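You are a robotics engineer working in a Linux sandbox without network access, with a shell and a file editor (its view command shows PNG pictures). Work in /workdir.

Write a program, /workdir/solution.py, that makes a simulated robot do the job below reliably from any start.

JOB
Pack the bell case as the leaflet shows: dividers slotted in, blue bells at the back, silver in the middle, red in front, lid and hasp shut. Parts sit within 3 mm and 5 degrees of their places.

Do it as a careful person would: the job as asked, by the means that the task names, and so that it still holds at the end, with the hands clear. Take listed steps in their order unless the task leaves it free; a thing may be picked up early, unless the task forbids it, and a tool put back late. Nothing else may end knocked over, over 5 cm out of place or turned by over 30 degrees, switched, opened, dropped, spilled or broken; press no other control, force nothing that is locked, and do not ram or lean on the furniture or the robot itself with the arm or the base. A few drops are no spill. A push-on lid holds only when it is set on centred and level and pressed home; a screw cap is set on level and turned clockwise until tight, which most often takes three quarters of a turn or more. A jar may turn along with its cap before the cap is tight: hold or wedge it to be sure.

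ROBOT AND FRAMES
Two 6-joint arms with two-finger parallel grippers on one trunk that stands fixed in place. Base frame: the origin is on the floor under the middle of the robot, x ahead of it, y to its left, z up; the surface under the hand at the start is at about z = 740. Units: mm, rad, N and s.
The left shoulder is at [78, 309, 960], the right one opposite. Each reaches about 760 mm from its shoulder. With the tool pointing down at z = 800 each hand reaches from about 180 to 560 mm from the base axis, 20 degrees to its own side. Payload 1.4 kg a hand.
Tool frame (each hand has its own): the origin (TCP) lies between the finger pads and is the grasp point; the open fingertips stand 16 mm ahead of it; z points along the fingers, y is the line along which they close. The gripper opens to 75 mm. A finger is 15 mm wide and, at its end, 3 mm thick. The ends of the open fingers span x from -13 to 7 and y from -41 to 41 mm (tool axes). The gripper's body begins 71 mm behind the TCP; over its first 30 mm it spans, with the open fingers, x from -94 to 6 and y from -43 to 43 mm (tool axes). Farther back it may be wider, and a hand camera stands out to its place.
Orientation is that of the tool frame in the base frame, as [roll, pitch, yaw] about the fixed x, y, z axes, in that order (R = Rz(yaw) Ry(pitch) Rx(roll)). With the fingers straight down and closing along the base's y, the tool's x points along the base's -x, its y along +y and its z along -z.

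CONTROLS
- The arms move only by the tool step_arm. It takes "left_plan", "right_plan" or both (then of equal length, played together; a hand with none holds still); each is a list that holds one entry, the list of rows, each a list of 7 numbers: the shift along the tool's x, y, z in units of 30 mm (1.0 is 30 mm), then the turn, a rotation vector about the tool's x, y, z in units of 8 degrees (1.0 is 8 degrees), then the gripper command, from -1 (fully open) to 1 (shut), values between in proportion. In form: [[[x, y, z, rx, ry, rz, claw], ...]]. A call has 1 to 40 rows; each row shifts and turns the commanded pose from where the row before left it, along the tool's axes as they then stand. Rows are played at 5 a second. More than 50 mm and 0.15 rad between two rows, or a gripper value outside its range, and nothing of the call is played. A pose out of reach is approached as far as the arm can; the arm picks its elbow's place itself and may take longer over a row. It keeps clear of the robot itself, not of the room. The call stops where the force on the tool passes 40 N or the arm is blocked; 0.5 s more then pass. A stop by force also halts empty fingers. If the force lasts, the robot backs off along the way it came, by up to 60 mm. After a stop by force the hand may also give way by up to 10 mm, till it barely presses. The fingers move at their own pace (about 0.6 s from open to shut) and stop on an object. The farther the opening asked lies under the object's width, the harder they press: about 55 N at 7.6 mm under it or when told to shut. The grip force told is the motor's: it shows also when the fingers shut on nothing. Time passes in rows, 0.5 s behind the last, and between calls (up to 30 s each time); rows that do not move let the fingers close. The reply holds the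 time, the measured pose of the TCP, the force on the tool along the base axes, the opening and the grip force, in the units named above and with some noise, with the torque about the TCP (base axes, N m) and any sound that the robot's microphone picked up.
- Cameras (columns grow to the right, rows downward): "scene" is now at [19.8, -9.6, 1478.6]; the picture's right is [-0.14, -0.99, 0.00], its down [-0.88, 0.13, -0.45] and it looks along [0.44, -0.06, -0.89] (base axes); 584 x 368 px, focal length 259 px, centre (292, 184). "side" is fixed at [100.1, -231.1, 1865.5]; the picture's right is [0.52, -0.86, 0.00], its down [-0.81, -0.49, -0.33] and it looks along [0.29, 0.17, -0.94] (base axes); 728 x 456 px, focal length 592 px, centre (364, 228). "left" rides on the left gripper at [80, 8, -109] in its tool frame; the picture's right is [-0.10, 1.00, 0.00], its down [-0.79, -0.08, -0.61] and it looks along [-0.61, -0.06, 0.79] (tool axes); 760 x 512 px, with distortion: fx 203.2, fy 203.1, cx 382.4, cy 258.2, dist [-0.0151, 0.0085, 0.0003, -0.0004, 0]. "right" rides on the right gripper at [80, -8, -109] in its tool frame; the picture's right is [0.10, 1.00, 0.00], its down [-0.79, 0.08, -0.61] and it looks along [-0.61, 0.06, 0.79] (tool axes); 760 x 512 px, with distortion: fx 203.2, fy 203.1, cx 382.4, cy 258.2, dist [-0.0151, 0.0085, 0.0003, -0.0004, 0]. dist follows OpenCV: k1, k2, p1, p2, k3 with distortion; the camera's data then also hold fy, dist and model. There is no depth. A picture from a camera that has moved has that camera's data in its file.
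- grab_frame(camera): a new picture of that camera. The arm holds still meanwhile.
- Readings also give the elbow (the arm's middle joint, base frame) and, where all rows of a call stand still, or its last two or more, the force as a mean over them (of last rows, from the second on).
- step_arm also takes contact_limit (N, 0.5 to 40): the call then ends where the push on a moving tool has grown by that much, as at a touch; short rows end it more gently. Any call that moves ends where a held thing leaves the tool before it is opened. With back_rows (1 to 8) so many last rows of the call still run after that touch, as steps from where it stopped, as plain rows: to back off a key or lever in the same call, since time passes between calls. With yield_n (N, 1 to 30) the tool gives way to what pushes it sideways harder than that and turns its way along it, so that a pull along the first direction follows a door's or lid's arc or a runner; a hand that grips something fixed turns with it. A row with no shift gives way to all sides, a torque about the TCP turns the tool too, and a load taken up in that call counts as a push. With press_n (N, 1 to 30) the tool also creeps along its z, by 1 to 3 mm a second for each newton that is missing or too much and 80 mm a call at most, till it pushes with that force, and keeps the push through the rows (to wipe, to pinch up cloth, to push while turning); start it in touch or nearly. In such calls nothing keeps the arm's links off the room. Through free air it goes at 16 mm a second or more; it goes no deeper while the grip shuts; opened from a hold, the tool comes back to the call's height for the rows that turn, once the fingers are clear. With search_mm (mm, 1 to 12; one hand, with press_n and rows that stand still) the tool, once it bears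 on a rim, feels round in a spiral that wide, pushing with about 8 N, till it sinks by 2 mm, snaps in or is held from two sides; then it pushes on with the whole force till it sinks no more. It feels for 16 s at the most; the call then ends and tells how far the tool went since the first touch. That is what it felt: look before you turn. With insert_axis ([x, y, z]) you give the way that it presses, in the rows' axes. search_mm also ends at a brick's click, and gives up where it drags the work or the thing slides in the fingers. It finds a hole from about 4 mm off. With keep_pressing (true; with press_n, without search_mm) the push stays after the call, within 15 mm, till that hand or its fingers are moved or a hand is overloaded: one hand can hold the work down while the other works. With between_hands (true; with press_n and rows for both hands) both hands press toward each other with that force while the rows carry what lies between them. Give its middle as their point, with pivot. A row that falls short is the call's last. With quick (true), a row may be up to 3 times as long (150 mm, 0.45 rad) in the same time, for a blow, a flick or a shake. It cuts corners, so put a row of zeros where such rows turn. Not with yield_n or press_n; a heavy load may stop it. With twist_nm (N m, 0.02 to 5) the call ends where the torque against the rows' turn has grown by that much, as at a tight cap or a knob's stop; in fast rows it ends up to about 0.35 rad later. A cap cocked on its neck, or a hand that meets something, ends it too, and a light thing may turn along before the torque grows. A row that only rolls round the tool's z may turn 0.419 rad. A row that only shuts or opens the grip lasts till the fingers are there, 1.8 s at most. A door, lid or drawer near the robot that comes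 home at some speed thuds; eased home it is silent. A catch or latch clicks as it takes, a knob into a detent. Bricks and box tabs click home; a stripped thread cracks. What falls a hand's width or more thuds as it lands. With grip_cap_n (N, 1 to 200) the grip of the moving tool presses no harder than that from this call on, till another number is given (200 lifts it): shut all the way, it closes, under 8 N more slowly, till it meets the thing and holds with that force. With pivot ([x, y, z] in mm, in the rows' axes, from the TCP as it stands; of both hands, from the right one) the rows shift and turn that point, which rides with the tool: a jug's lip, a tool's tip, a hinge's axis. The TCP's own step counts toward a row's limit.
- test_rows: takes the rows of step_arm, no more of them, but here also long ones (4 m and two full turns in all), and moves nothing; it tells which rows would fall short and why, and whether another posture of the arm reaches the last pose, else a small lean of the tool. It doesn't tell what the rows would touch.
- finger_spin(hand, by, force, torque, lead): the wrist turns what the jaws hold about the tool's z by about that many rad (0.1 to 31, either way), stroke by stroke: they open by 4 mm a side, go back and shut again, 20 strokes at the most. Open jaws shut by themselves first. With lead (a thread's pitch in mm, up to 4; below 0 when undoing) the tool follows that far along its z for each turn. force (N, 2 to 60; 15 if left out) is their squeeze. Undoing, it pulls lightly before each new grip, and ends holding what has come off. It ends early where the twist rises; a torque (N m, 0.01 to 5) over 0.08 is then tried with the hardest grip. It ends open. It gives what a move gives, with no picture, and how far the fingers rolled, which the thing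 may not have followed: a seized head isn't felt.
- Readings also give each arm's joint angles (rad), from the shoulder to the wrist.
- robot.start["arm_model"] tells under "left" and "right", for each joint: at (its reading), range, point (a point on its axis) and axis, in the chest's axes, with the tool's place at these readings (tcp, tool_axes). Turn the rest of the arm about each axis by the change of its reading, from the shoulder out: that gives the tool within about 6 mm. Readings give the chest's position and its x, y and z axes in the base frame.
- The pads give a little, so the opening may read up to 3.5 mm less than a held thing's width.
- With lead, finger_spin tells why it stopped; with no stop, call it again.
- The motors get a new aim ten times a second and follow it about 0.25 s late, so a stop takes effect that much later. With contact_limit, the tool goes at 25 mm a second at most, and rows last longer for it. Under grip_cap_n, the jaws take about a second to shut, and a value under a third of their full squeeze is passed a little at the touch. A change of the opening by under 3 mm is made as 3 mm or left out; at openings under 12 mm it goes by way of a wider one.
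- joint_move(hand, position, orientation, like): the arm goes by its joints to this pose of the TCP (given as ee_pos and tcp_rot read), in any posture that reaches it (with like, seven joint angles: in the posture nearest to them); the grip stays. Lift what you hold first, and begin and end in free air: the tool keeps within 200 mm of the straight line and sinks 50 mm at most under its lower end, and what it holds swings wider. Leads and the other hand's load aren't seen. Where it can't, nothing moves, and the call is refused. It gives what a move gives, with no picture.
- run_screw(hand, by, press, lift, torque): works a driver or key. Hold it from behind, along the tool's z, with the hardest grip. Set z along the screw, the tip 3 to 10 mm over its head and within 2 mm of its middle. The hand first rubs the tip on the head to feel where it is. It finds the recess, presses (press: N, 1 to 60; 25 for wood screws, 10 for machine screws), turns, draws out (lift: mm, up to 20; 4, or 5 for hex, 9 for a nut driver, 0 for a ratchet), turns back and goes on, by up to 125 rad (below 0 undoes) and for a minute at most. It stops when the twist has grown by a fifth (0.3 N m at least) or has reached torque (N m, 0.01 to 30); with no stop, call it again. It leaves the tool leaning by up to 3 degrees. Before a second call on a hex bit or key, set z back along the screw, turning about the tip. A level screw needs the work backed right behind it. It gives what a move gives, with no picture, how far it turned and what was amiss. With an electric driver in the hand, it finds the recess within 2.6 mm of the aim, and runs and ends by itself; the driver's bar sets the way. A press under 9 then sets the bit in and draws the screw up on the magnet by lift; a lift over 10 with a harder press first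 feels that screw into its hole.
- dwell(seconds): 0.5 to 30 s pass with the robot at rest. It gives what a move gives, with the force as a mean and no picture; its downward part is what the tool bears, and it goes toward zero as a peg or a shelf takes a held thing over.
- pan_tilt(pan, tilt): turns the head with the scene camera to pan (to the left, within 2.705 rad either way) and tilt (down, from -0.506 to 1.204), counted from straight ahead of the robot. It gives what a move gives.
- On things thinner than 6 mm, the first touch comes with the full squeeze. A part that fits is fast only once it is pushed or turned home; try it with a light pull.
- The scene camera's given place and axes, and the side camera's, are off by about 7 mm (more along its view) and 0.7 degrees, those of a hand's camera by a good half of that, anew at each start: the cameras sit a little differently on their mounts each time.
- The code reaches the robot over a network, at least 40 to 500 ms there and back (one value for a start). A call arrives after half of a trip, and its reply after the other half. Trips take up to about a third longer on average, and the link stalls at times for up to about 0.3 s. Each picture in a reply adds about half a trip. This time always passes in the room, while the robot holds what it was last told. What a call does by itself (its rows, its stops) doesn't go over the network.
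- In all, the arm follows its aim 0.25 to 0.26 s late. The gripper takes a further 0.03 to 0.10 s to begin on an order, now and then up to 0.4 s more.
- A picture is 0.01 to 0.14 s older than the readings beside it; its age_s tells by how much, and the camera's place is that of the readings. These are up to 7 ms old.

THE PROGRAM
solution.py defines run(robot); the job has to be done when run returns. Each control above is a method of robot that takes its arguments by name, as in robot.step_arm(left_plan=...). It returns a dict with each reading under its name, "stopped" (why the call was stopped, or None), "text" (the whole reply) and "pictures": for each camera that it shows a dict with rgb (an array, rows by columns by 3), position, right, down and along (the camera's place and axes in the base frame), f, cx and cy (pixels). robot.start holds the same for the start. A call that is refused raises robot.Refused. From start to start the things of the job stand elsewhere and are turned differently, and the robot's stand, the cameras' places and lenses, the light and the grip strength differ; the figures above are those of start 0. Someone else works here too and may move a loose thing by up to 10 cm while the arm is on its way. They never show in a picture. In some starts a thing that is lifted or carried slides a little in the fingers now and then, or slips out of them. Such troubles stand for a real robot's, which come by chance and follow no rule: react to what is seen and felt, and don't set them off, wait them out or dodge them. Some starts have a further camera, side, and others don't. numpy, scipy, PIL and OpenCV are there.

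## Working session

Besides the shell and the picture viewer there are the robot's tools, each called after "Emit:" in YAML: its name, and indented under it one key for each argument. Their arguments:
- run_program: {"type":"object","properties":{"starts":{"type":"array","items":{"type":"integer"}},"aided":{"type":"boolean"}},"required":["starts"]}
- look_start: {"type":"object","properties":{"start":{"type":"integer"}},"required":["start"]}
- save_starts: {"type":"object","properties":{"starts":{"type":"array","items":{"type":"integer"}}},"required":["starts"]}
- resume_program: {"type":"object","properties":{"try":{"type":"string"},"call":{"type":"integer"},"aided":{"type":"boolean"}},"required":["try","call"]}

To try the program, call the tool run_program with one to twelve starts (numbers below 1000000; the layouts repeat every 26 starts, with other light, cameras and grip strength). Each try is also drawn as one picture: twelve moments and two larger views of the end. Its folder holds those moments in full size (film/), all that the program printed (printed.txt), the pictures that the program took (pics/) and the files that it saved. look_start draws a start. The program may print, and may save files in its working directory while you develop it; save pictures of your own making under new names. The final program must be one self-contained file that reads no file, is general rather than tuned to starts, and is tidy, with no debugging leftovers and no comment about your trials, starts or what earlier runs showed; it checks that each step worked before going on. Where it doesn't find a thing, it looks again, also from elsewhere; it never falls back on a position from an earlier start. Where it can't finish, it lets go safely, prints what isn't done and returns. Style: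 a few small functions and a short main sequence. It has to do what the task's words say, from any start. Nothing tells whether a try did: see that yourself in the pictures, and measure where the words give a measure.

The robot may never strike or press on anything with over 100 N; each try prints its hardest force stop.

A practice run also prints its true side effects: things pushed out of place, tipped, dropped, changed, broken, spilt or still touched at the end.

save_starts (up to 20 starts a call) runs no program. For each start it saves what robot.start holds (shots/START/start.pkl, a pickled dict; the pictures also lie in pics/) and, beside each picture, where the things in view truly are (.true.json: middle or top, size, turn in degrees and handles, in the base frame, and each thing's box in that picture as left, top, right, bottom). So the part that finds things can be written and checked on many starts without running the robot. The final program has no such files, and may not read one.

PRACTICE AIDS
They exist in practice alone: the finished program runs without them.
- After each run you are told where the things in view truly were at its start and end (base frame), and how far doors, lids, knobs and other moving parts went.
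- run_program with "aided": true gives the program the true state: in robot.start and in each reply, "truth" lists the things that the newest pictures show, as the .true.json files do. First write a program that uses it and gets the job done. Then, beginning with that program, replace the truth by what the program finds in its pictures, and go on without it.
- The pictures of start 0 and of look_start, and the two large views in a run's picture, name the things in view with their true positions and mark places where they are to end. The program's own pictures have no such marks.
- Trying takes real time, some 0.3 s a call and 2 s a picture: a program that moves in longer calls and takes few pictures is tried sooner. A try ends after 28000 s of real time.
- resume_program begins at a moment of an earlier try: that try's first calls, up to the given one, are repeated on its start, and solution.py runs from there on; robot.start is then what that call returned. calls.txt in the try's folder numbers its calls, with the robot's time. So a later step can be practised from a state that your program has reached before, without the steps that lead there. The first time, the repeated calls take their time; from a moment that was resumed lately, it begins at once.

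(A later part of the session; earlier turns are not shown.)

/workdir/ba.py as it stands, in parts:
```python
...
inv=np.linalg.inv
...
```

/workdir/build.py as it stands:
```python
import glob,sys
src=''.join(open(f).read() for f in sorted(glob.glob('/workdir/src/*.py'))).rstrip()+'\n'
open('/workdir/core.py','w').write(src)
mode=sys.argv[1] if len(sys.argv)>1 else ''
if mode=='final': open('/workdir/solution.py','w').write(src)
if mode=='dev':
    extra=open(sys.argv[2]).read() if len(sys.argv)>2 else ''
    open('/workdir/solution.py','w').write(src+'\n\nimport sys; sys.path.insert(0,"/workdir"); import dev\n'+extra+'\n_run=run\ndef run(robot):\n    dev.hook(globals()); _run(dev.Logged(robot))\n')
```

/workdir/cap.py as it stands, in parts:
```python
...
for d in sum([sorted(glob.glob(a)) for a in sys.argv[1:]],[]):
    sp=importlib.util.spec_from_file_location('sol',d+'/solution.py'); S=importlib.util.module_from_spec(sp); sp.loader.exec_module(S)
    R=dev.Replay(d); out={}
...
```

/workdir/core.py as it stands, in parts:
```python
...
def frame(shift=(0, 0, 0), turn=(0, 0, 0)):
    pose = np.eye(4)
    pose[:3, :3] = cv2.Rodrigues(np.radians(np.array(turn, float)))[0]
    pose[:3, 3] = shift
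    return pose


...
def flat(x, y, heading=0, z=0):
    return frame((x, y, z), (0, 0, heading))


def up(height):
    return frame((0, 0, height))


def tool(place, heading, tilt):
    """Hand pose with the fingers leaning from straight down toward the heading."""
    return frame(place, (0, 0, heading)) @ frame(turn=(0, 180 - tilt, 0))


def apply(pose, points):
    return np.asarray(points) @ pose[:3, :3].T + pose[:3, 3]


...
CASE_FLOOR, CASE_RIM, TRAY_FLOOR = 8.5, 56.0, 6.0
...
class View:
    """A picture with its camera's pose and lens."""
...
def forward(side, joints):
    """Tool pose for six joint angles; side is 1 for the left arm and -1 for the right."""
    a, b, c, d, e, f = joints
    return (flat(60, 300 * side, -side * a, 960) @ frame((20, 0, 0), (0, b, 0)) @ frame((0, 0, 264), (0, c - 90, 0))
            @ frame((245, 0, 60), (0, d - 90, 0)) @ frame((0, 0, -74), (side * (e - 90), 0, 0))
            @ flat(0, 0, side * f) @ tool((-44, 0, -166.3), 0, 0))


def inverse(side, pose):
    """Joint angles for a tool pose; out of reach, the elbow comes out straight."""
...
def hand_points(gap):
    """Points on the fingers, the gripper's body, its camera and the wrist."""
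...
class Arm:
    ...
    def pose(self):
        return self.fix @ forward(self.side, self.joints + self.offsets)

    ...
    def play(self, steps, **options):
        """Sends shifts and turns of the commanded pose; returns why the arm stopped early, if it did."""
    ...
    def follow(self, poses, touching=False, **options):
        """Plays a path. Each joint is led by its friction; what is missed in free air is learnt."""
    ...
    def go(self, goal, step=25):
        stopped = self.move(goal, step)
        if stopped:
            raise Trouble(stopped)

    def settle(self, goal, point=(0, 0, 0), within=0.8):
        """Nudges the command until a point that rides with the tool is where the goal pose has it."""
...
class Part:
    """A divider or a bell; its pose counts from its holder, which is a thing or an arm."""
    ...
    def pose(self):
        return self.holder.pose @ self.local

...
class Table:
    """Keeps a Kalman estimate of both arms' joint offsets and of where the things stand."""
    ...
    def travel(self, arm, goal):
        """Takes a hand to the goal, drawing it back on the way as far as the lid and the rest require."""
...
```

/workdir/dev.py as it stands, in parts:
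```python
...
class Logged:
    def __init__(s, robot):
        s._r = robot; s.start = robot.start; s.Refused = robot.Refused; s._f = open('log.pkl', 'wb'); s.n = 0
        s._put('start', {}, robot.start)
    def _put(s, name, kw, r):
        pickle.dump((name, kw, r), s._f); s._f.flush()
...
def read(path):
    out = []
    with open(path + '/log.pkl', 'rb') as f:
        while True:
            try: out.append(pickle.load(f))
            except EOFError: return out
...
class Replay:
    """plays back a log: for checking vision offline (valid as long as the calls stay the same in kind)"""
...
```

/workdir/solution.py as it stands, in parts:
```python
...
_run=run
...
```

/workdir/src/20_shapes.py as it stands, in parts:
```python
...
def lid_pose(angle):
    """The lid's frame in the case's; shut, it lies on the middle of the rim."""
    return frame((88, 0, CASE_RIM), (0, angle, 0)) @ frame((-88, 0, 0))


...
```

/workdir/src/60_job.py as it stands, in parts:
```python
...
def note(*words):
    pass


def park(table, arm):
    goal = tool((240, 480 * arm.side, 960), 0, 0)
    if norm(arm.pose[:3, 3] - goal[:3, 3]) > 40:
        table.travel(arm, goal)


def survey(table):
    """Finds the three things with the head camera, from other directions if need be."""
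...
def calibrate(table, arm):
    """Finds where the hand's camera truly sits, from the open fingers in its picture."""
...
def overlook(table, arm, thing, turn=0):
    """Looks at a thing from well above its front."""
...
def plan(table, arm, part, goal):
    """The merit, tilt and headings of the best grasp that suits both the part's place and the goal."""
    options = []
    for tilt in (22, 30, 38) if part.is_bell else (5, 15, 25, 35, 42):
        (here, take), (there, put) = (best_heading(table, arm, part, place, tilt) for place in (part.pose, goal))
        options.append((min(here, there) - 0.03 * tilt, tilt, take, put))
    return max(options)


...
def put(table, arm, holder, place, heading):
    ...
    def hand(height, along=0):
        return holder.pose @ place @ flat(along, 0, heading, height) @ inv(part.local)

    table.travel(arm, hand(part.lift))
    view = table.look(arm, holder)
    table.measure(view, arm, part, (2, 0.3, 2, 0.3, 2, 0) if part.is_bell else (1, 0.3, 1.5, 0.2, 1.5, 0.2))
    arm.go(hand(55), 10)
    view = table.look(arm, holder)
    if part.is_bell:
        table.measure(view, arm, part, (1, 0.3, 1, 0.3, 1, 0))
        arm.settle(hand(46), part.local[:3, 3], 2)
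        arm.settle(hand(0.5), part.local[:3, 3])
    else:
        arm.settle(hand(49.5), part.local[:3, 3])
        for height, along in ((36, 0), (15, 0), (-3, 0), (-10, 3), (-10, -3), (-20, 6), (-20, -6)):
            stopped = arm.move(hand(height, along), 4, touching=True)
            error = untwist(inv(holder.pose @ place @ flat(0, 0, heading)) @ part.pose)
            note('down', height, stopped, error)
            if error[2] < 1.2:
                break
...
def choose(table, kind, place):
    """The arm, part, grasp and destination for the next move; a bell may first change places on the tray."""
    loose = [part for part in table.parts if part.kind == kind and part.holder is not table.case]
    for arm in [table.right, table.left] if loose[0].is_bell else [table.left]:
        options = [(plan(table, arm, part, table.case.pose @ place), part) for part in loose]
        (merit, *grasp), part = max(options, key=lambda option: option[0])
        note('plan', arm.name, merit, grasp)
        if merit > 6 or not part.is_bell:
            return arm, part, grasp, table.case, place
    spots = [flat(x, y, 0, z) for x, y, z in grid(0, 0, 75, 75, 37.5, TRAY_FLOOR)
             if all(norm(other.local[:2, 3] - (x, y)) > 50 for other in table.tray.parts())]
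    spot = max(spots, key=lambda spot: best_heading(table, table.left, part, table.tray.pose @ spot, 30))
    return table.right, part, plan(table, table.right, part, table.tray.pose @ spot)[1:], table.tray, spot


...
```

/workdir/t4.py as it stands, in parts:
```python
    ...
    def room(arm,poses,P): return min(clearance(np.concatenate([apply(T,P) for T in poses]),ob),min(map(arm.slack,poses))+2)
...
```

View /workdir/runs/011_start0/film.png

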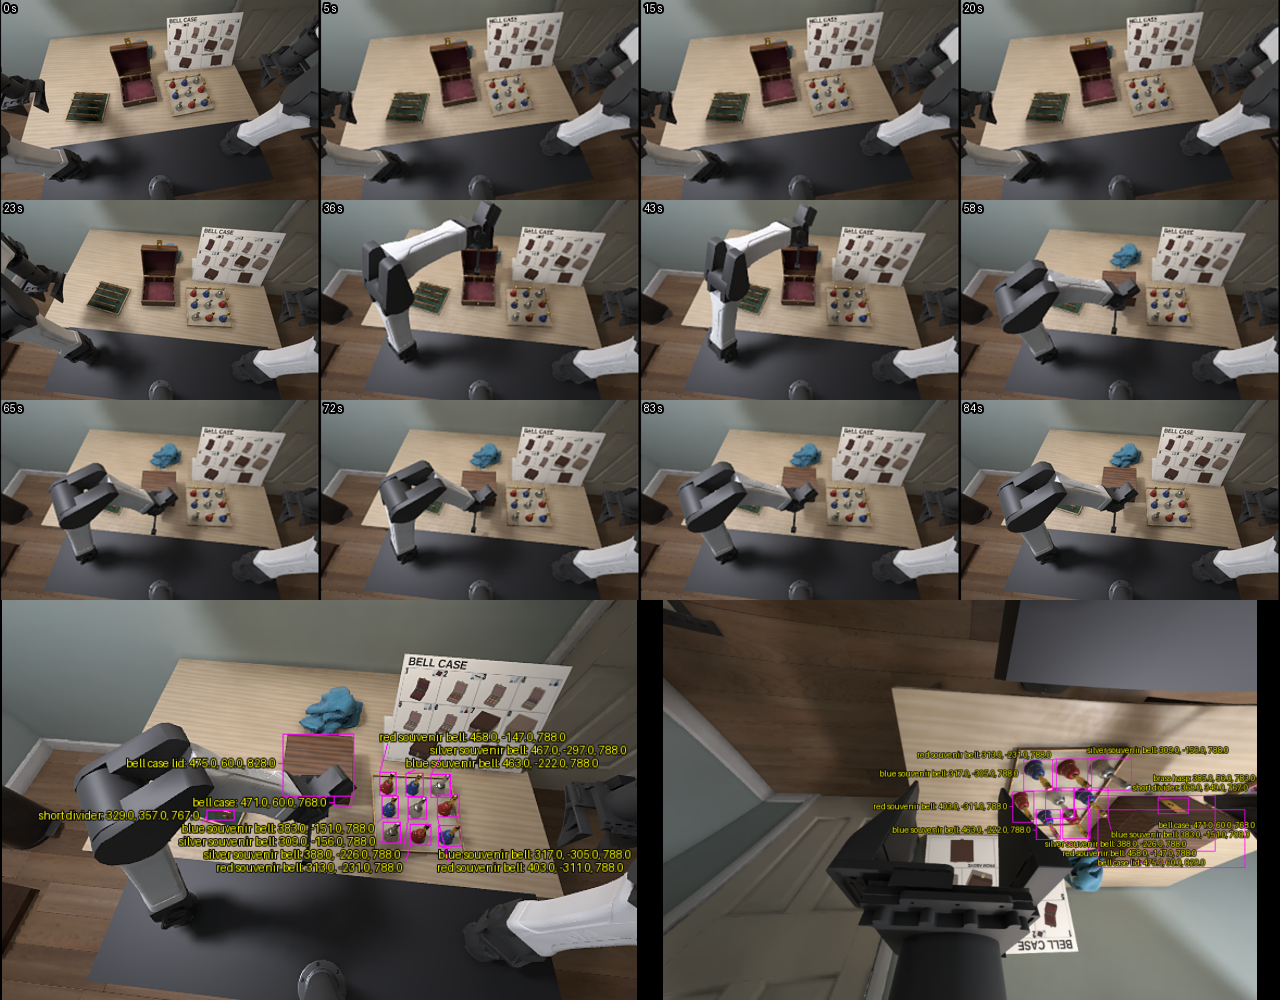

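```bash
cd /workdir && python3 - <<'E'
import re
p='dev.py'; s=open(p).read()
s=s.replace("""        s._put('start', {}, robot.start)
""","""        if 'left' not in robot.start.get('pictures', {}) or 'left_ee_pos' not in robot.start:
            s.start = dict(robot.dwell(seconds=1)); s.start['pictures'] = {c: robot.grab_frame(camera=c)['pictures'][c] for c in ('left', 'right')}
        s._put('start', {}, s.start)
""")
open(p,'w').write(s)
p='src/60_job.py'; s=open(p).read()
s=s.replace("arm.settle(hand(0.5), part.local[:3, 3])","arm.settle(hand(1.2), part.local[:3, 3])").replace("- 0.03 * tilt, tilt","- 0.15 * tilt * part.is_bell - 0.03 * tilt, tilt").replace("if merit > 6 or","if merit > 2 or")
open(p,'w').write(s)
E
cat > x_lid2.py <<'E'
def hasp_pose(lid,hasp): return lid_pose(lid)@frame((-88,0,12),(0,hasp,0))
def run(robot):
    table=Table(robot); arm=table.left; other=table.right; robot.loud=1
    table.parts += [Part('long',table.case, flat(x, 0, 90, CASE_FLOOR)) for x in (26.25, -26.25)]+[Part('short',table.case, flat(0, y, 0, CASE_FLOOR)) for y in (-29.25, 29.25)]
    table.parts += [Part(colour, table.case, flat(x, y, 0, CASE_FLOOR)) for colour, x in (('blue', 52.5), ('silver', 0), ('red', -52.5)) for y in (58.5, 0, -58.5)]
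    for a in table.arms: a.go(tool((240, 480 * a.side, 960), 0, 0))
    survey(table)
    for a in (other,arm):
        calibrate(table,a); overlook(table,a,table.rack if a is arm else table.tray); overlook(table,a,table.case)
        if a is other: park(table,a)
    C=table.case.pose
    def truth(tag,cam='left'):
        T=robot.grab_frame(camera=cam)['truth']
        print(tag,[(t['name'][-4:],t.get('now'),t['centre']) for t in T if 'l case' in t['name'] or 'hasp' in t['name']])
    def snd(r): return [l for l in r['text'].split('\n') if not l.startswith(('left','right','chest','head','clock'))]
    def at(lid): return C@tool(apply(hasp_pose(lid,80),(0,0,-32)),0,18+max(lid,0)*.42)
    arm.opening=50
    table.travel(arm,at(100)@up(-70)); truth('near'); arm.go(at(100),10); truth('at')
    arm.opening=0; arm.play([np.zeros(6)]*6,grip_cap_n=10); note('gap',arm.gap)
    note(arm.follow([at(a) for a in np.linspace(100,-2,40)[1:]],touching=True),arm.gap,str(snd(robot._last)))
    arm.opening=50; arm.play([np.zeros(6)]*3,grip_cap_n=200); truth('free'); table.lid=0
    arm.go(arm.pose@up(-50)); truth('back')
    table.travel(arm,C@tool((-60,0,170),0,25)); truth('over')
    table.travel(arm,C@tool((-110,40,120),-30,35)); truth('over')
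    def push(h,r=43,lean=40): return C@frame(apply(hasp_pose(0,h),(-2,0,-r)),(0,-lean,0))@tool((0,0,0),-90,10)@up(-16)
    arm.opening=0
    table.travel(arm,push(115)); truth('pre')
    other.opening=0
    def hold(z): return C@tool((-10,-55,104+z),50,25)@up(-16)
    note('room',table.room(other,[hold(30)],hand_points(0)))
    table.travel(other,hold(50)); truth('hold','right'); other.go(hold(8),8)
    note(other.play([np.zeros(6)]*12,press_n=20,keep_pressing=True,insert_axis=[*map(float,-other.pose[2,:3])]),apply(inv(C)@other.pose,(0,0,16)),str(snd(robot._last)),robot._last['right_force']); truth('held','right')
    for h0,h1 in ((115,70),(70,20),(20,0)):
        st=arm.follow([push(a) for a in np.linspace(h0,h1,10)[1:]],touching=True); r=robot._last; note(h1,st,apply(inv(C)@arm.pose,(0,0,16)),r['left_mean force'],str(snd(r))); truth('')
    for k in range(1,8):
        arm.follow([C@frame((8*k,0,0))@inv(C)@push(0)]*3,touching=True); r=robot._last; note(k,apply(inv(C)@arm.pose,(0,0,16)),r['left_mean force'],r['right_force'],str(snd(r))); truth('')
        if 'click' in r['text']: break
    arm.follow([push(0)]*2+[push(20),push(40)],touching=True); truth('end')
    other.aim=other.joints+other.sag
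    other.go(hold(60)); park(table,other)
    table.travel(arm,C@tool((-110,40,120),-30,35)); truth('over')
    table.travel(arm,C@tool((-110,0,90),0,25)); truth('over')
    park(table,arm); truth('scene','scene')
E
python3 build.py dev x_lid2.py; tail -3 runs/015_start4/calls.txt runs/015_start24/calls.txt 2>/dev/null || (tail -n3 runs/015_start4/calls.txt; tail -n3 runs/015_start24/calls.txt)
```

```text
397 733.0 s step_arm
398 733.3 s grab_frame
399 741.2 s step_arm
375 737.0 s step_arm
376 737.3 s grab_frame
377 745.5 s step_arm
```

Emit:
resume_program:
  try: "015_start10"
  call: 361
  aided: true

```text
start 10: the program crashed; ended at 723 s after 59 calls; force stops 1, the hardest at 40 N; side effects: case lid is still touched; case hasp is still touched; picture: runs/016_start10/film.png
truly, at the start (base frame, mm): bell case middle [454.0, 16.0, 768.0], turned -82.0 degrees; long divider middle [518.0, 253.0, 767.0], turned -108.0 degrees; short divider middle [441.0, 277.0, 767.0], turned -108.0 degrees; long divider middle [480.0, 265.0, 767.0], turned -108.0 degrees; short divider middle [403.0, 289.0, 767.0], turned -108.0 degrees; blue souvenir bell middle [510.0, -290.0, 788.0], turned 90.0 degrees; blue souvenir bell middle [360.0, -365.0, 788.0], turned 90.0 degrees; blue souvenir bell middle [435.0, -215.0, 788.0], turned 90.0 degrees; silver souvenir bell middle [360.0, -215.0, 788.0], turned 90.0 degrees; silver souvenir bell middle [510.0, -365.0, 788.0], turned 90.0 degrees; silver souvenir bell middle [435.0, -290.0, 788.0], turned 90.0 degrees; red souvenir bell middle [435.0, -365.0, 788.0], turned 90.0 degrees; red souvenir bell middle [510.0, -215.0, 788.0], turned 90.0 degrees; red souvenir bell middle [360.0, -290.0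, 788.0], turned 90.0 degrees; divider tray middle [460.0, 271.0, 753.0], turned -108.0 degrees; souvenir bell tray middle [435.0, -290.0, 747.0], turned -90.0 degrees
truly, at the end (base frame, mm): bell case middle [456.0, 17.0, 768.0], turned -82.0 degrees; long divider middle [434.0, 14.0, 769.0], turned 98.0 degrees; short divider middle [465.0, -12.0, 769.0], turned -172.0 degrees; long divider middle [486.0, 21.0, 769.0], turned 98.0 degrees; short divider middle [457.0, 46.0, 769.0], turned -172.0 degrees; blue souvenir bell middle [522.0, -34.0, 790.0], turned 171.0 degrees; blue souvenir bell middle [514.0, 24.0, 790.0], turned 136.0 degrees; blue souvenir bell middle [504.0, 84.0, 790.0], turned 110.0 degrees; silver souvenir bell middle [453.0, 75.0, 790.0], turned 110.0 degrees; silver souvenir bell middle [468.0, -40.0, 790.0], turned 147.0 degrees; silver souvenir bell middle [461.0, 21.0, 790.0], turned 137.0 degrees; red souvenir bell middle [418.0, -47.0, 790.0], turned 146.0 degrees; red souvenir bell middle [409.0, 9.0, 790.0], turned 121.0 degrees; red souvenir bell middle [400.0, 68.0, 790.0], turned 122.0 degrees; brass hasp middle [373.0, 5.0, 783.0], turned to -0.0 degrees (shut 0.0, open 100.0); bell case lid middle [460.0, 17.0, 828.0], turned to -0.0 degrees (shut 0.0, open 100.0)
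truly, parts that move: bell case lid turns from 0 (shut) to 100 (open) degrees: 100 at the start, -0 to 100 on the way, -0 at the end; brass hasp turns from 0 (shut) to 100 (open) degrees: 80 at the start, -0 to 83.7 on the way, -0 at the end
828.0])]
 32 travel left 3 5.85 3.85
pre [('case', None, [455.0, 16.0, 768.0]), ('hasp', 83.7, [347.0, 2.0, 806.0]), (' lid', -0.0, [458.0, 17.0, 828.0])]
 36 room 29.46
 36 travel right 1 14.28 12.28
hold [('case', None, [455.0, 16.0, 768.0]), ('hasp', 83.7, [347.0, 2.0, 806.0]), (' lid', -0.0, [458.0, 17.0, 828.0])]
 40 None [ -4.8 -52.0 105.0] [] [-2.6 -2.0 14.8]
held [('case', None, [455.0, 16.0, 768.0]), ('hasp', 83.7, [347.0, 2.0, 806.0]), (' lid', -0.0, [458.0, 17.0, 828.0])]
 42 70 None [-129.2   -0.2   57.4] [-2.0  1.8  2.8] []
 [('case', None, [455.0, 16.0, 768.0]), ('hasp', 65.4, [349.0, 2.0, 798.0]), (' lid', -0.0, [458.0, 17.0, 828.0])]
 44 20 None [-106.5   -0.1   28.4] [-3.0  2.6  2.7] []
 [('case', None, [455.0, 17.0, 768.0]), ('hasp', 16.8, [364.0, 4.0, 785.0]), (' lid', -0.0, [459.0, 17.0, 828.0])]
 46 0 None [-93.7   0.3  24.5] [-4.2  1.9  3.0] []
 [('case', None, [455.0, 17.0, 768.0]), ('hasp', -0.0, [371.0, 5.0, 783.0]), (' lid', -0.0, [459.0, 17.0, 828.0])]
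 48 1 [-92.9   0.1  24.2] [-8.4  2.3  4.4] [-4.0 -2.5 17.6] []
 [('case', None, [455.0, 17.0, 768.0]), ('hasp', -0.0, [371.0, 5.0, 783.0]), (' lid', -0.0, [459.0, 17.0, 828.0])]
 50 2 [-92.5   0.0  23.9] [-11.9   2.8   7.3] [-4.3 -2.7 18.6] []
 [('case', None, [455.0, 17.0, 768.0]), ('hasp', -0.0, [372.0, 5.0, 783.0]), (' lid', -0.0, [459.0, 17.0, 828.0])]
 52 3 [-91.5   0.1  23.9] [-14.3   1.4   9.5] [-4.0 -2.9 17.4] []
 [('case', None, [455.0, 17.0, 768.0]), ('hasp', -0.0, [372.0, 5.0, 783.0]), (' lid', -0.0, [459.0, 17.0, 828.0])]
 54 4 [-90.9  -0.3  24.1] [-18.5   2.7  11.9] [-3.7 -2.9 18.0] []
 [('case', None, [456.0, 17.0, 768.0]), ('hasp', -0.0, [372.0, 5.0, 783.0]), (' lid', -0.0, [459.0, 17.0, 828.0])]
Traceback (most recent call last):
  File "solution.py", line 964, in run
    dev.hook(globals()); _run(dev.Logged(robot))
                         ~~~~^^^^^^^^^^^^^^^^^^^
  File "solution.py", line 953, in run
    arm.follow([C@frame((8*k,0,0))@inv(C)@push(0)]*3,touching=True); r=robot._last; note(k,apply(inv(C)@arm.pose,(0,0,16)),r['left_mean force'],r['right_force'],str(snd(r))); truth('')
                                                                                                                           ~^^^^^^^^^^^^^^^^^^^
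KeyError: 'left_mean force'
```

```bash
cd /workdir && head -n 32 runs/016_start10/printed.txt | cut -c1-220; python3 - <<'E'
import dev
L=dev.read('runs/016_start10')
for i,(n,k,r) in enumerate(L):
    t=r.get('text','')
    if 'sound' in t or 'click' in t or 'thud' in t or r.get('stopped'): print(i,n,r.get('stopped'),t[-600:])
print(L[-1][2]['text'])
print([ (i,k['camera']) for i,(n,k,r) in enumerate(L) if n=='grab_frame'])
E
```

```text
  4 spot case [462.1  16.3   7.3] 0.51349497 0.60
  4 spot rack [461.5 274.9 -17.3] 0.87339056 0.69
  4 spot tray [ 434.1 -293.1   -0.2] 0.6213584 0.38
  4 travel right 1 18.52 15
  6 calibrate 0.79 [ 1.9 -3.1 -9.3 -0.2  0.2  0.2]
  6 travel right 1 33.17 15
  8 look right tray 0.55 [ 3.7  0.2  7.5  0.6  4.4 -5.3] 13.84
  8 travel right 1 38.57 15
 10 look right case 0.71 [-19.6  -8.2  -0.8  -0.9   0.9  -1.6] 22.84
 10 travel right 1 14.71 12.71
 11 travel left 1 18.79 15
 13 calibrate 0.88 [ 0.2 -1.2 -4.8  0.1 -0.2 -0.2]
 13 travel left 1 33.17 15
 15 look left rack 0.72 [ 3.6 -9.2 10.6  1.5  4.0 -0.5] 6.35
 15 travel left 1 33.59 15
 17 look left case 0.75 [ 5.0  0.5 -9.9  0.2  0.7  0.7] 12.52
 17 travel left 1 30.83 15
near [('case', None, [455.0, 16.0, 768.0]), ('hasp', 80.0, [588.0, 35.0, 991.0]), (' lid', 100.0, [591.0, 35.0, 877.0])]
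at [('case', None, [455.0, 16.0, 768.0]), ('hasp', 80.0, [588.0, 35.0, 991.0]), (' lid', 100.0, [591.0, 35.0, 877.0])]
 22 gap 25.70
 24 None 25.70 []
free [('case', None, [455.0, 16.0, 768.0]), ('hasp', 83.7, [347.0, 2.0, 806.0]), (' lid', -0.0, [458.0, 17.0, 828.0])]
back [('case', None, [455.0, 16.0, 768.0]), ('hasp', 83.7, [347.0, 2.0, 806.0]), (' lid', -0.0, [458.0, 17.0, 828.0])]
 28 travel left 1 12.01 10.01
over [('case', None, [455.0, 16.0, 768.0]), (' lid', -0.0, [458.0, 17.0, 828.0]), ('hasp', 83.7, [347.0, 2.0, 806.0])]
 30 travel left 1 5.58 4.31
over [('case', None, [455.0, 16.0, 768.0]), ('hasp', 83.7, [347.0, 2.0, 806.0]), (' lid', -0.0, [458.0, 17.0, 828.0])]
 32 travel left 3 5.85 3.85
pre [('case', None, [455.0, 16.0, 768.0]), ('hasp', 83.7, [347.0, 2.0, 806.0]), (' lid', -0.0, [458.0, 17.0, 828.0])]
 36 room 29.46
 36 travel right 1 14.28 12.28
hold [('case', None, [455.0, 16.0, 768.0]), ('hasp', 83.7, [347.0, 2.0, 806.0]), (' lid', -0.0, [458.0, 17.0, 828.0])]
23 step_arm None ngles: [0.805, 0.63, 0.0, 1.649, 0.709, 1.855, 0.911]
left_elbow: [181.8, 173.0, 1173.0]
right_ee_pos: [220.9, -467.7, 962.6]
right_tcp_rot: [3.098, -0.086, -3.056]
right_force: [-1.5, 1.2, -1.0]
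right_wrist_torque: [-0.02, -0.01, -0.02]
right_finger_gap: 74.9
right_grip_force: 0.0
right_joint angles: [-0.66, 0.051, 0.0, 1.861, 1.321, 1.595, -0.742]
right_elbow: [86.1, -321.1, 1223.9]
left joints allow a turn about the tool's z of: [3.142, -1.047]
chest position: [-0.4, 0.1, 960.0]
chest axes: [[1.0, 0.0, 0.0002], [0.0, 1.0, 0.0], [-0.0002, 0.0, 1.0]]
head pan, tilt: [0.099, 1.079]
heard: thud
56 step_arm stopped in row 2 (left hand): the force on the tool passed its limit at 40 N (the readings are from after the stop); the commanded pose is now the measured one ce: [0.9, -0.1, 0.5]
right_wrist_torque: [0.0, 0.06, 0.01]
right_finger_gap: 0.0
right_grip_force: 40.7
right_joint angles: [0.536, 0.675, 0.0, 1.435, 0.609, 1.36, -0.511]
right_elbow: [219.2, -205.1, 1166.0]
left joints allow a turn about the tool's z of: [1.222, -2.793]
chest position: [-0.2, -0.1, 960.1]
chest axes: [[1.0, 0.0, 0.0], [0.0, 1.0, 0.0], [0.0, 0.0, 1.0]]
head pan, tilt: [0.099, 1.079]
stops so far: 1, the hardest at 40 N
stopped in row 2 (left hand): the force on the tool passed its limit at 40 N (the readings are from after the stop); the commanded pose is now the measured one
clock: 723.0
left_ee_pos: [367.8, 18.9, 774.3]
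left_tcp_rot: [2.574, 0.04, 1.55]
left_force: [-2.0, 2.2, 2.7]
left_wrist_torque: [0.01, 0.14, 0.0]
left_finger_gap: 0.0
left_grip_force: 0.0
left_joint angles: [0.97, 0.667, 0.0, 1.955, 0.136, 2.0, -0.695]
left_elbow: [163.9, 149.0, 1167.0]
right_ee_pos: [473.8, -37.9, 855.7]
right_tcp_rot: [-3.105, 0.468, -2.04]
right_force: [0.9, -0.1, 0.5]
right_wrist_torque: [0.0, 0.06, 0.01]
right_finger_gap: 0.0
right_grip_force: 40.7
right_joint angles: [0.536, 0.675, 0.0, 1.435, 0.609, 1.36, -0.511]
right_elbow: [219.2, -205.1, 1166.0]
left joints allow a turn about the tool's z of: [1.222, -2.793]
chest position: [-0.2, -0.1, 960.1]
chest axes: [[1.0, 0.0, 0.0], [0.0, 1.0, 0.0], [0.0, 0.0, 1.0]]
head pan, tilt: [0.099, 1.079]
stops so far: 1, the hardest at 40 N
stopped in row 2 (left hand): the force on the tool passed its limit at 40 N (the readings are from after the stop); the commanded pose is now the measured one
[(4, 'scene'), (6, 'right'), (8, 'right'), (10, 'right'), (13, 'left'), (15, 'left'), (17, 'left'), (19, 'left'), (21, 'left'), (26, 'left'), (28, 'left'), (30, 'left'), (32, 'left'), (36, 'left'), (38, 'right'), (41, 'right'), (43, 'left'), (45, 'left'), (47, 'left'), (49, 'left'), (51, 'left'), (53, 'left'), (55, 'left')]
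```

View /workdir/runs/016_start10/film.png

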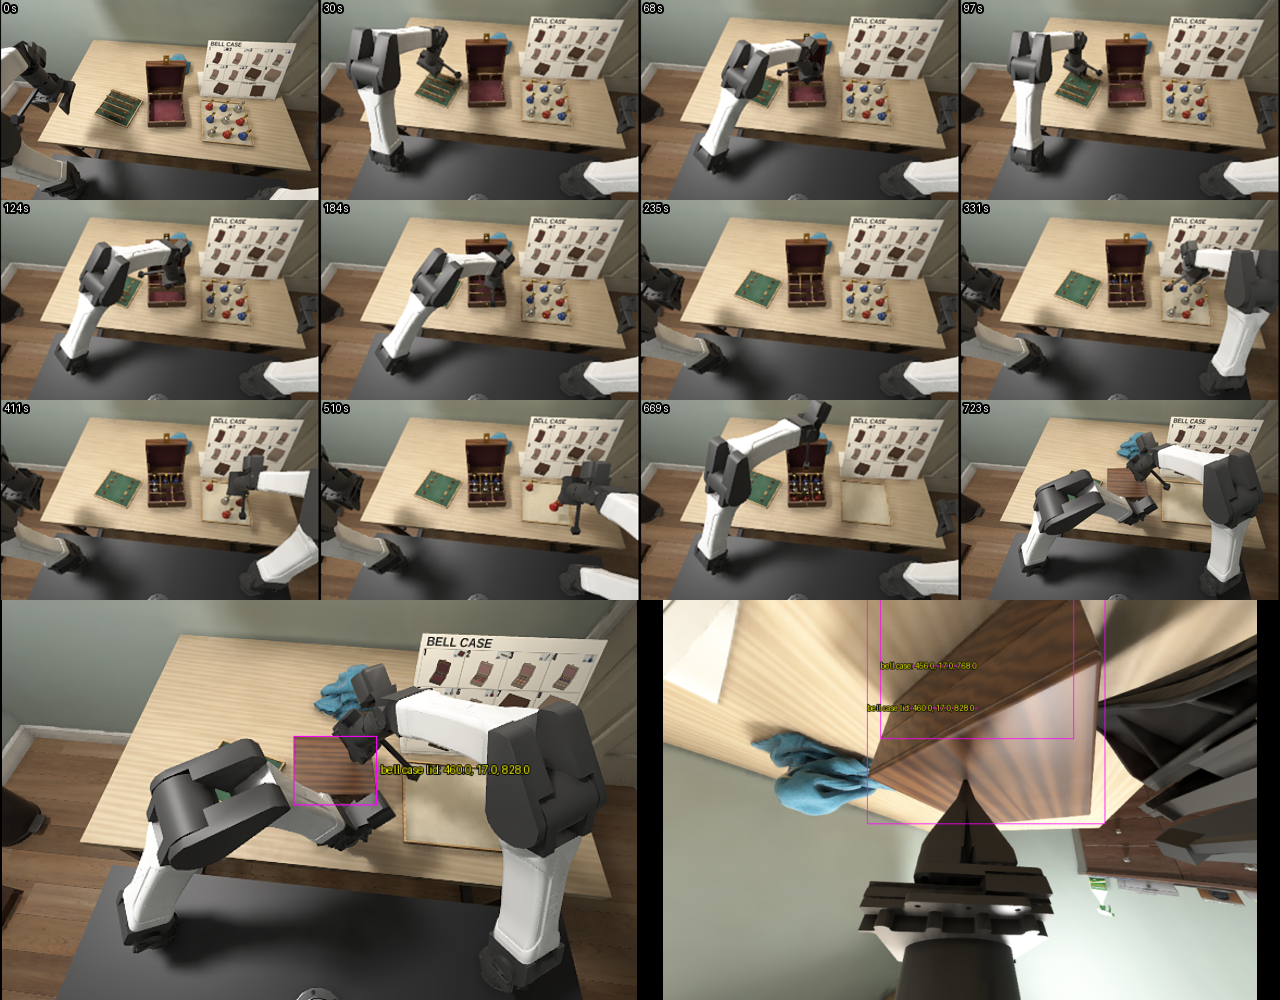

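```bash
cd /workdir && cat mont.py; python3 - <<'E'
import dev,numpy as np,cv2
L=dev.read('runs/016_start10')
ims=[L[i][2]['pictures']['left']['rgb'][40:380,130:630] for i in (19,21,26,28,30,32,36,45,47)]
im=np.vstack([np.hstack(ims[i:i+3]) for i in (0,3,6)])
cv2.imwrite('v/a.png',im[...,::-1])
E
```

```text
import sys
from PIL import Image
# usage: mont.py out cols scale crop(l,t,r,b|-) files...
out,cols,sc,crop=sys.argv[1],int(sys.argv[2]),float(sys.argv[3]),sys.argv[4]
ims=[Image.open(f).convert('RGB') for f in sys.argv[5:]]
if crop!='-': ims=[im.crop(tuple(map(int,crop.split(',')))) for im in ims]
ims=[im.resize((int(im.width*sc),int(im.height*sc)),Image.BICUBIC) for im in ims]
w,h=max(i.width for i in ims),max(i.height for i in ims)
M=Image.new('RGB',(w*cols,h*((len(ims)+cols-1)//cols)))
for j,im in enumerate(ims): M.paste(im,((j%cols)*w,(j//cols)*h))
M.save(out)
```

View /workdir/v/a.png

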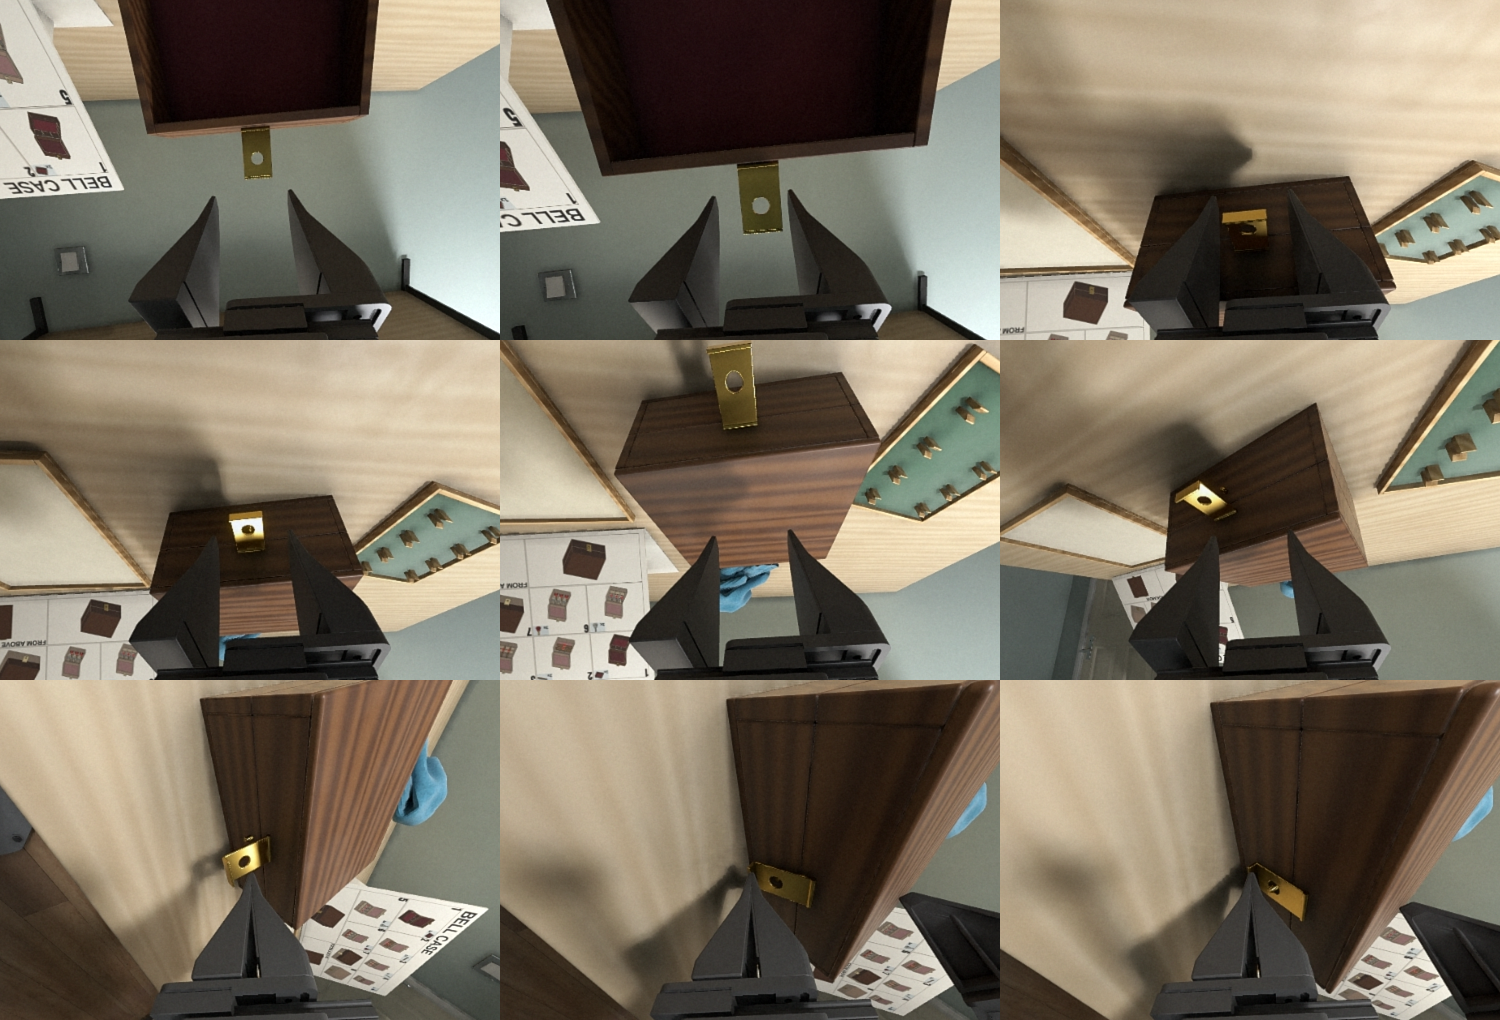

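```bash
cd /workdir
cat ba.py | head -60; cat > g_hasp.py <<'E'
import sys,dev,numpy as np,importlib.util,pickle,io,contextlib,core,ba,cv2
from core import *
d='runs/016_start10'
sp=importlib.util.spec_from_file_location('sol',d+'/solution.py'); S=importlib.util.module_from_spec(sp); sp.loader.exec_module(S)
R=dev.Replay(d); TB=[]
oi=S.Table.__init__
def ni(s,r): oi(s,r); TB.append(s)
S.Table.__init__=ni
try:
    with contextlib.redirect_stdout(io.StringIO()): S._run(R)
except Exception as e: print(repr(e))
tb=TB[0]; L=R.L; out=[]
for n in (19,21,26,28,30,32,36,43,45,47,49):
    pic=L[n][2]['pictures']['left']; a=tb.left
    j=S.inverse(1,S.View(pic).pose@inv(a.told_mount)); hand=a.fix@S.forward(1,j+a.offsets)
    T={t['name']:t for t in L[n][2]['truth']}
    gap=next(r['left_finger_gap'] for _,_,r in L[n::-1] if 'left_finger_gap' in r)
    out.append(dict(n=n,pic=pic,cam=hand@a.mount,hand=hand,gap=gap,case=tb.case.pose,lid=T['bell case lid']['now'],hasp=T['brass hasp']['now']))
pickle.dump(out,open('hasp.pkl','wb'))
E
python3 g_hasp.py
python3 - <<'E'
import dev,numpy as np,cv2
L=dev.read('/workdir/runs/016_start10')
cs={21:(390,235),26:(375,270),28:(378,232),30:(365,88),32:(335,200),36:(378,220),45:(410,243),47:(408,250)}
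ims=[cv2.resize(L[i][2]['pictures']['left']['rgb'][y-48:y+48,x-48:x+48],None,fx=4,fy=4,interpolation=cv2.INTER_CUBIC) for i,(x,y) in cs.items()]
im=np.vstack([np.hstack(ims[i:i+4]) for i in (0,4)])
cv2.imwrite('/workdir/v/a.png',(255*(im[...,::-1]/255)**0.75).astype(np.uint8))
E
```

```text
"""dev: edge based bundle adjustment to measure geometry"""
import numpy as np, cv2
from scipy.spatial.transform import Rotation as Rot
from scipy.ndimage import map_coordinates
np.set_printoptions(precision=2,suppress=True,linewidth=170)
def frame(p=(0,0,0),R=np.eye(3)):
    T=np.eye(4); T[:3,:3]=R; T[:3,3]=p; return T
def twist(x): return frame(x[:3],Rot.from_rotvec(np.radians(x[3:6])).as_matrix())
def untwist(T): return np.r_[T[:3,3],np.degrees(Rot.from_matrix(T[:3,:3]).as_rotvec())]
inv=np.linalg.inv
def ap(T,P): return np.asarray(P)@T[:3,:3].T+T[:3,3]
def flat(x,y,yaw,z=740): return twist([x,y,z,0,0,yaw])
def toolpose(r,h): return frame(r[h+'_ee_pos'],Rot.from_euler('xyz',r[h+'_tcp_rot']).as_matrix())
class View:
    def __init__(s,p):
        s.rgb=np.asarray(p['rgb']); s.f=np.array([p['f'],p.get('fy',p['f'])]); s.c=np.array([p['cx'],p['cy']])-0.5; s.k=p.get('dist',np.zeros(5))
        s.T=frame(p['position'],Rot.from_matrix(np.array([p['right'],p['down'],p['along']]).T).as_matrix())
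        s.g=cv2.GaussianBlur(s.rgb.astype(np.float32),(0,0),0.6)
        s.lum=s.g.mean(2)
    def px(s,P):
        u=P[...,:2]/np.maximum(P[...,2:],1); r=np.minimum((u*u).sum(-1,keepdims=True),6); k1,k2,p1,p2,k3=s.k
        x,y=u[...,:1],u[...,1:]
        return (u*(1+k1*r+k2*r*r)+np.concatenate([2*p1*x*y+p2*(r+2*x*x),p1*(r+2*y*y)+2*p2*x*y],-1))*s.f+s.c
    def ray(s,uv):
        K=np.array([[s.f[0],0,s.c[0]],[0,s.f[1],s.c[1]],[0,0,1]])
        u=cv2.undistortPoints(np.array(uv,float).reshape(-1,1,2),K,np.array(s.k,float))[:,0]
        return np.c_[u,np.ones(len(u))]
def look(img,uv): return map_coordinates(img,[uv[...,1],uv[...,0]],order=1,mode='nearest')
def hidden(eye,P,boxes):
    h=np.zeros(len(P),bool)
    for T,lo,hi in boxes:
        I=inv(T); e=ap(I,eye); d=ap(I,P)-e; d[np.abs(d)<1e-9]=1e-9
        a=(np.array(lo)+.15-e)/d; b=(np.array(hi)-.15-e)/d
        t0=np.minimum(a,b).max(1); t1=np.maximum(a,b).min(1)
        h|=(t0<t1)&(t0<1)&(t1>0)
    return h
def hand_mask(v,M,gap):
    m=np.zeros(v.lum.shape,np.uint8); I=inv(M); g=gap/2
    parts=[[(x,s*(g+y),z) for x,y,z in [(9,-3,19),(9,6,19),(-13,-3,19),(-13,6,19),(10,-3,-55),(10,27,-52),(-70,-3,-50),(-70,27,-50),(10,-3,-75),(10,27,-75)]] for s in (1,-1)]
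    parts.append([(x,y,z) for x in (10,-94) for y in (-46,46) for z in (-56,-140)])
    for P in parts: cv2.fillConvexPoly(m,cv2.convexHull(v.px(ap(I,np.array(P,float))).astype(np.int32)),1)
    return m
def samples(segs,step=6):
    """segs: list of (a,b,bright_dir,tag) -> idx,t"""
    I=[];Tt=[]
    for i,s in enumerate(segs):
        n=max(1,int(np.linalg.norm(np.subtract(s[1],s[0]))/step)); I+= [i]*n; Tt+=list((np.arange(n)+.5)/n)
    return np.array(I),np.array(Tt)
def pts(segs,I,t):
    A=np.array([s[0] for s in segs],float)[I]; B=np.array([s[1] for s in segs],float)[I]
    D=(B-A)/np.linalg.norm(B-A,axis=1)[:,None]
    return A+(B-A)*t[:,None],D,np.array([s[2] for s in segs],float)[I]
def normals(v,C,P,D,Bd):
    uv=v.px(ap(C,P)); tg=v.px(ap(C,P+D*.5))-uv; tg/=np.linalg.norm(tg,axis=1)[:,None]+1e-9
    n=tg[:,::-1]*[1,-1]; sg=np.sign(((v.px(ap(C,P+Bd*.5))-uv)*n).sum(1))
    return uv,n*np.where(sg==0,1,sg)[:,None],tg,sg!=0
def search(v,uv,n,tg,pol,R,img=None):
    img=v.lum if img is None else img
    d=np.arange(-R-1,R+1.01,.5)
    pr=np.mean([look(img,uv[:,None]+d[:,None]*n[:,None]+k*tg[:,None]) for k in (-1.5,0,1.5)],0)
TypeError("'function' object is not subscriptable")
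```

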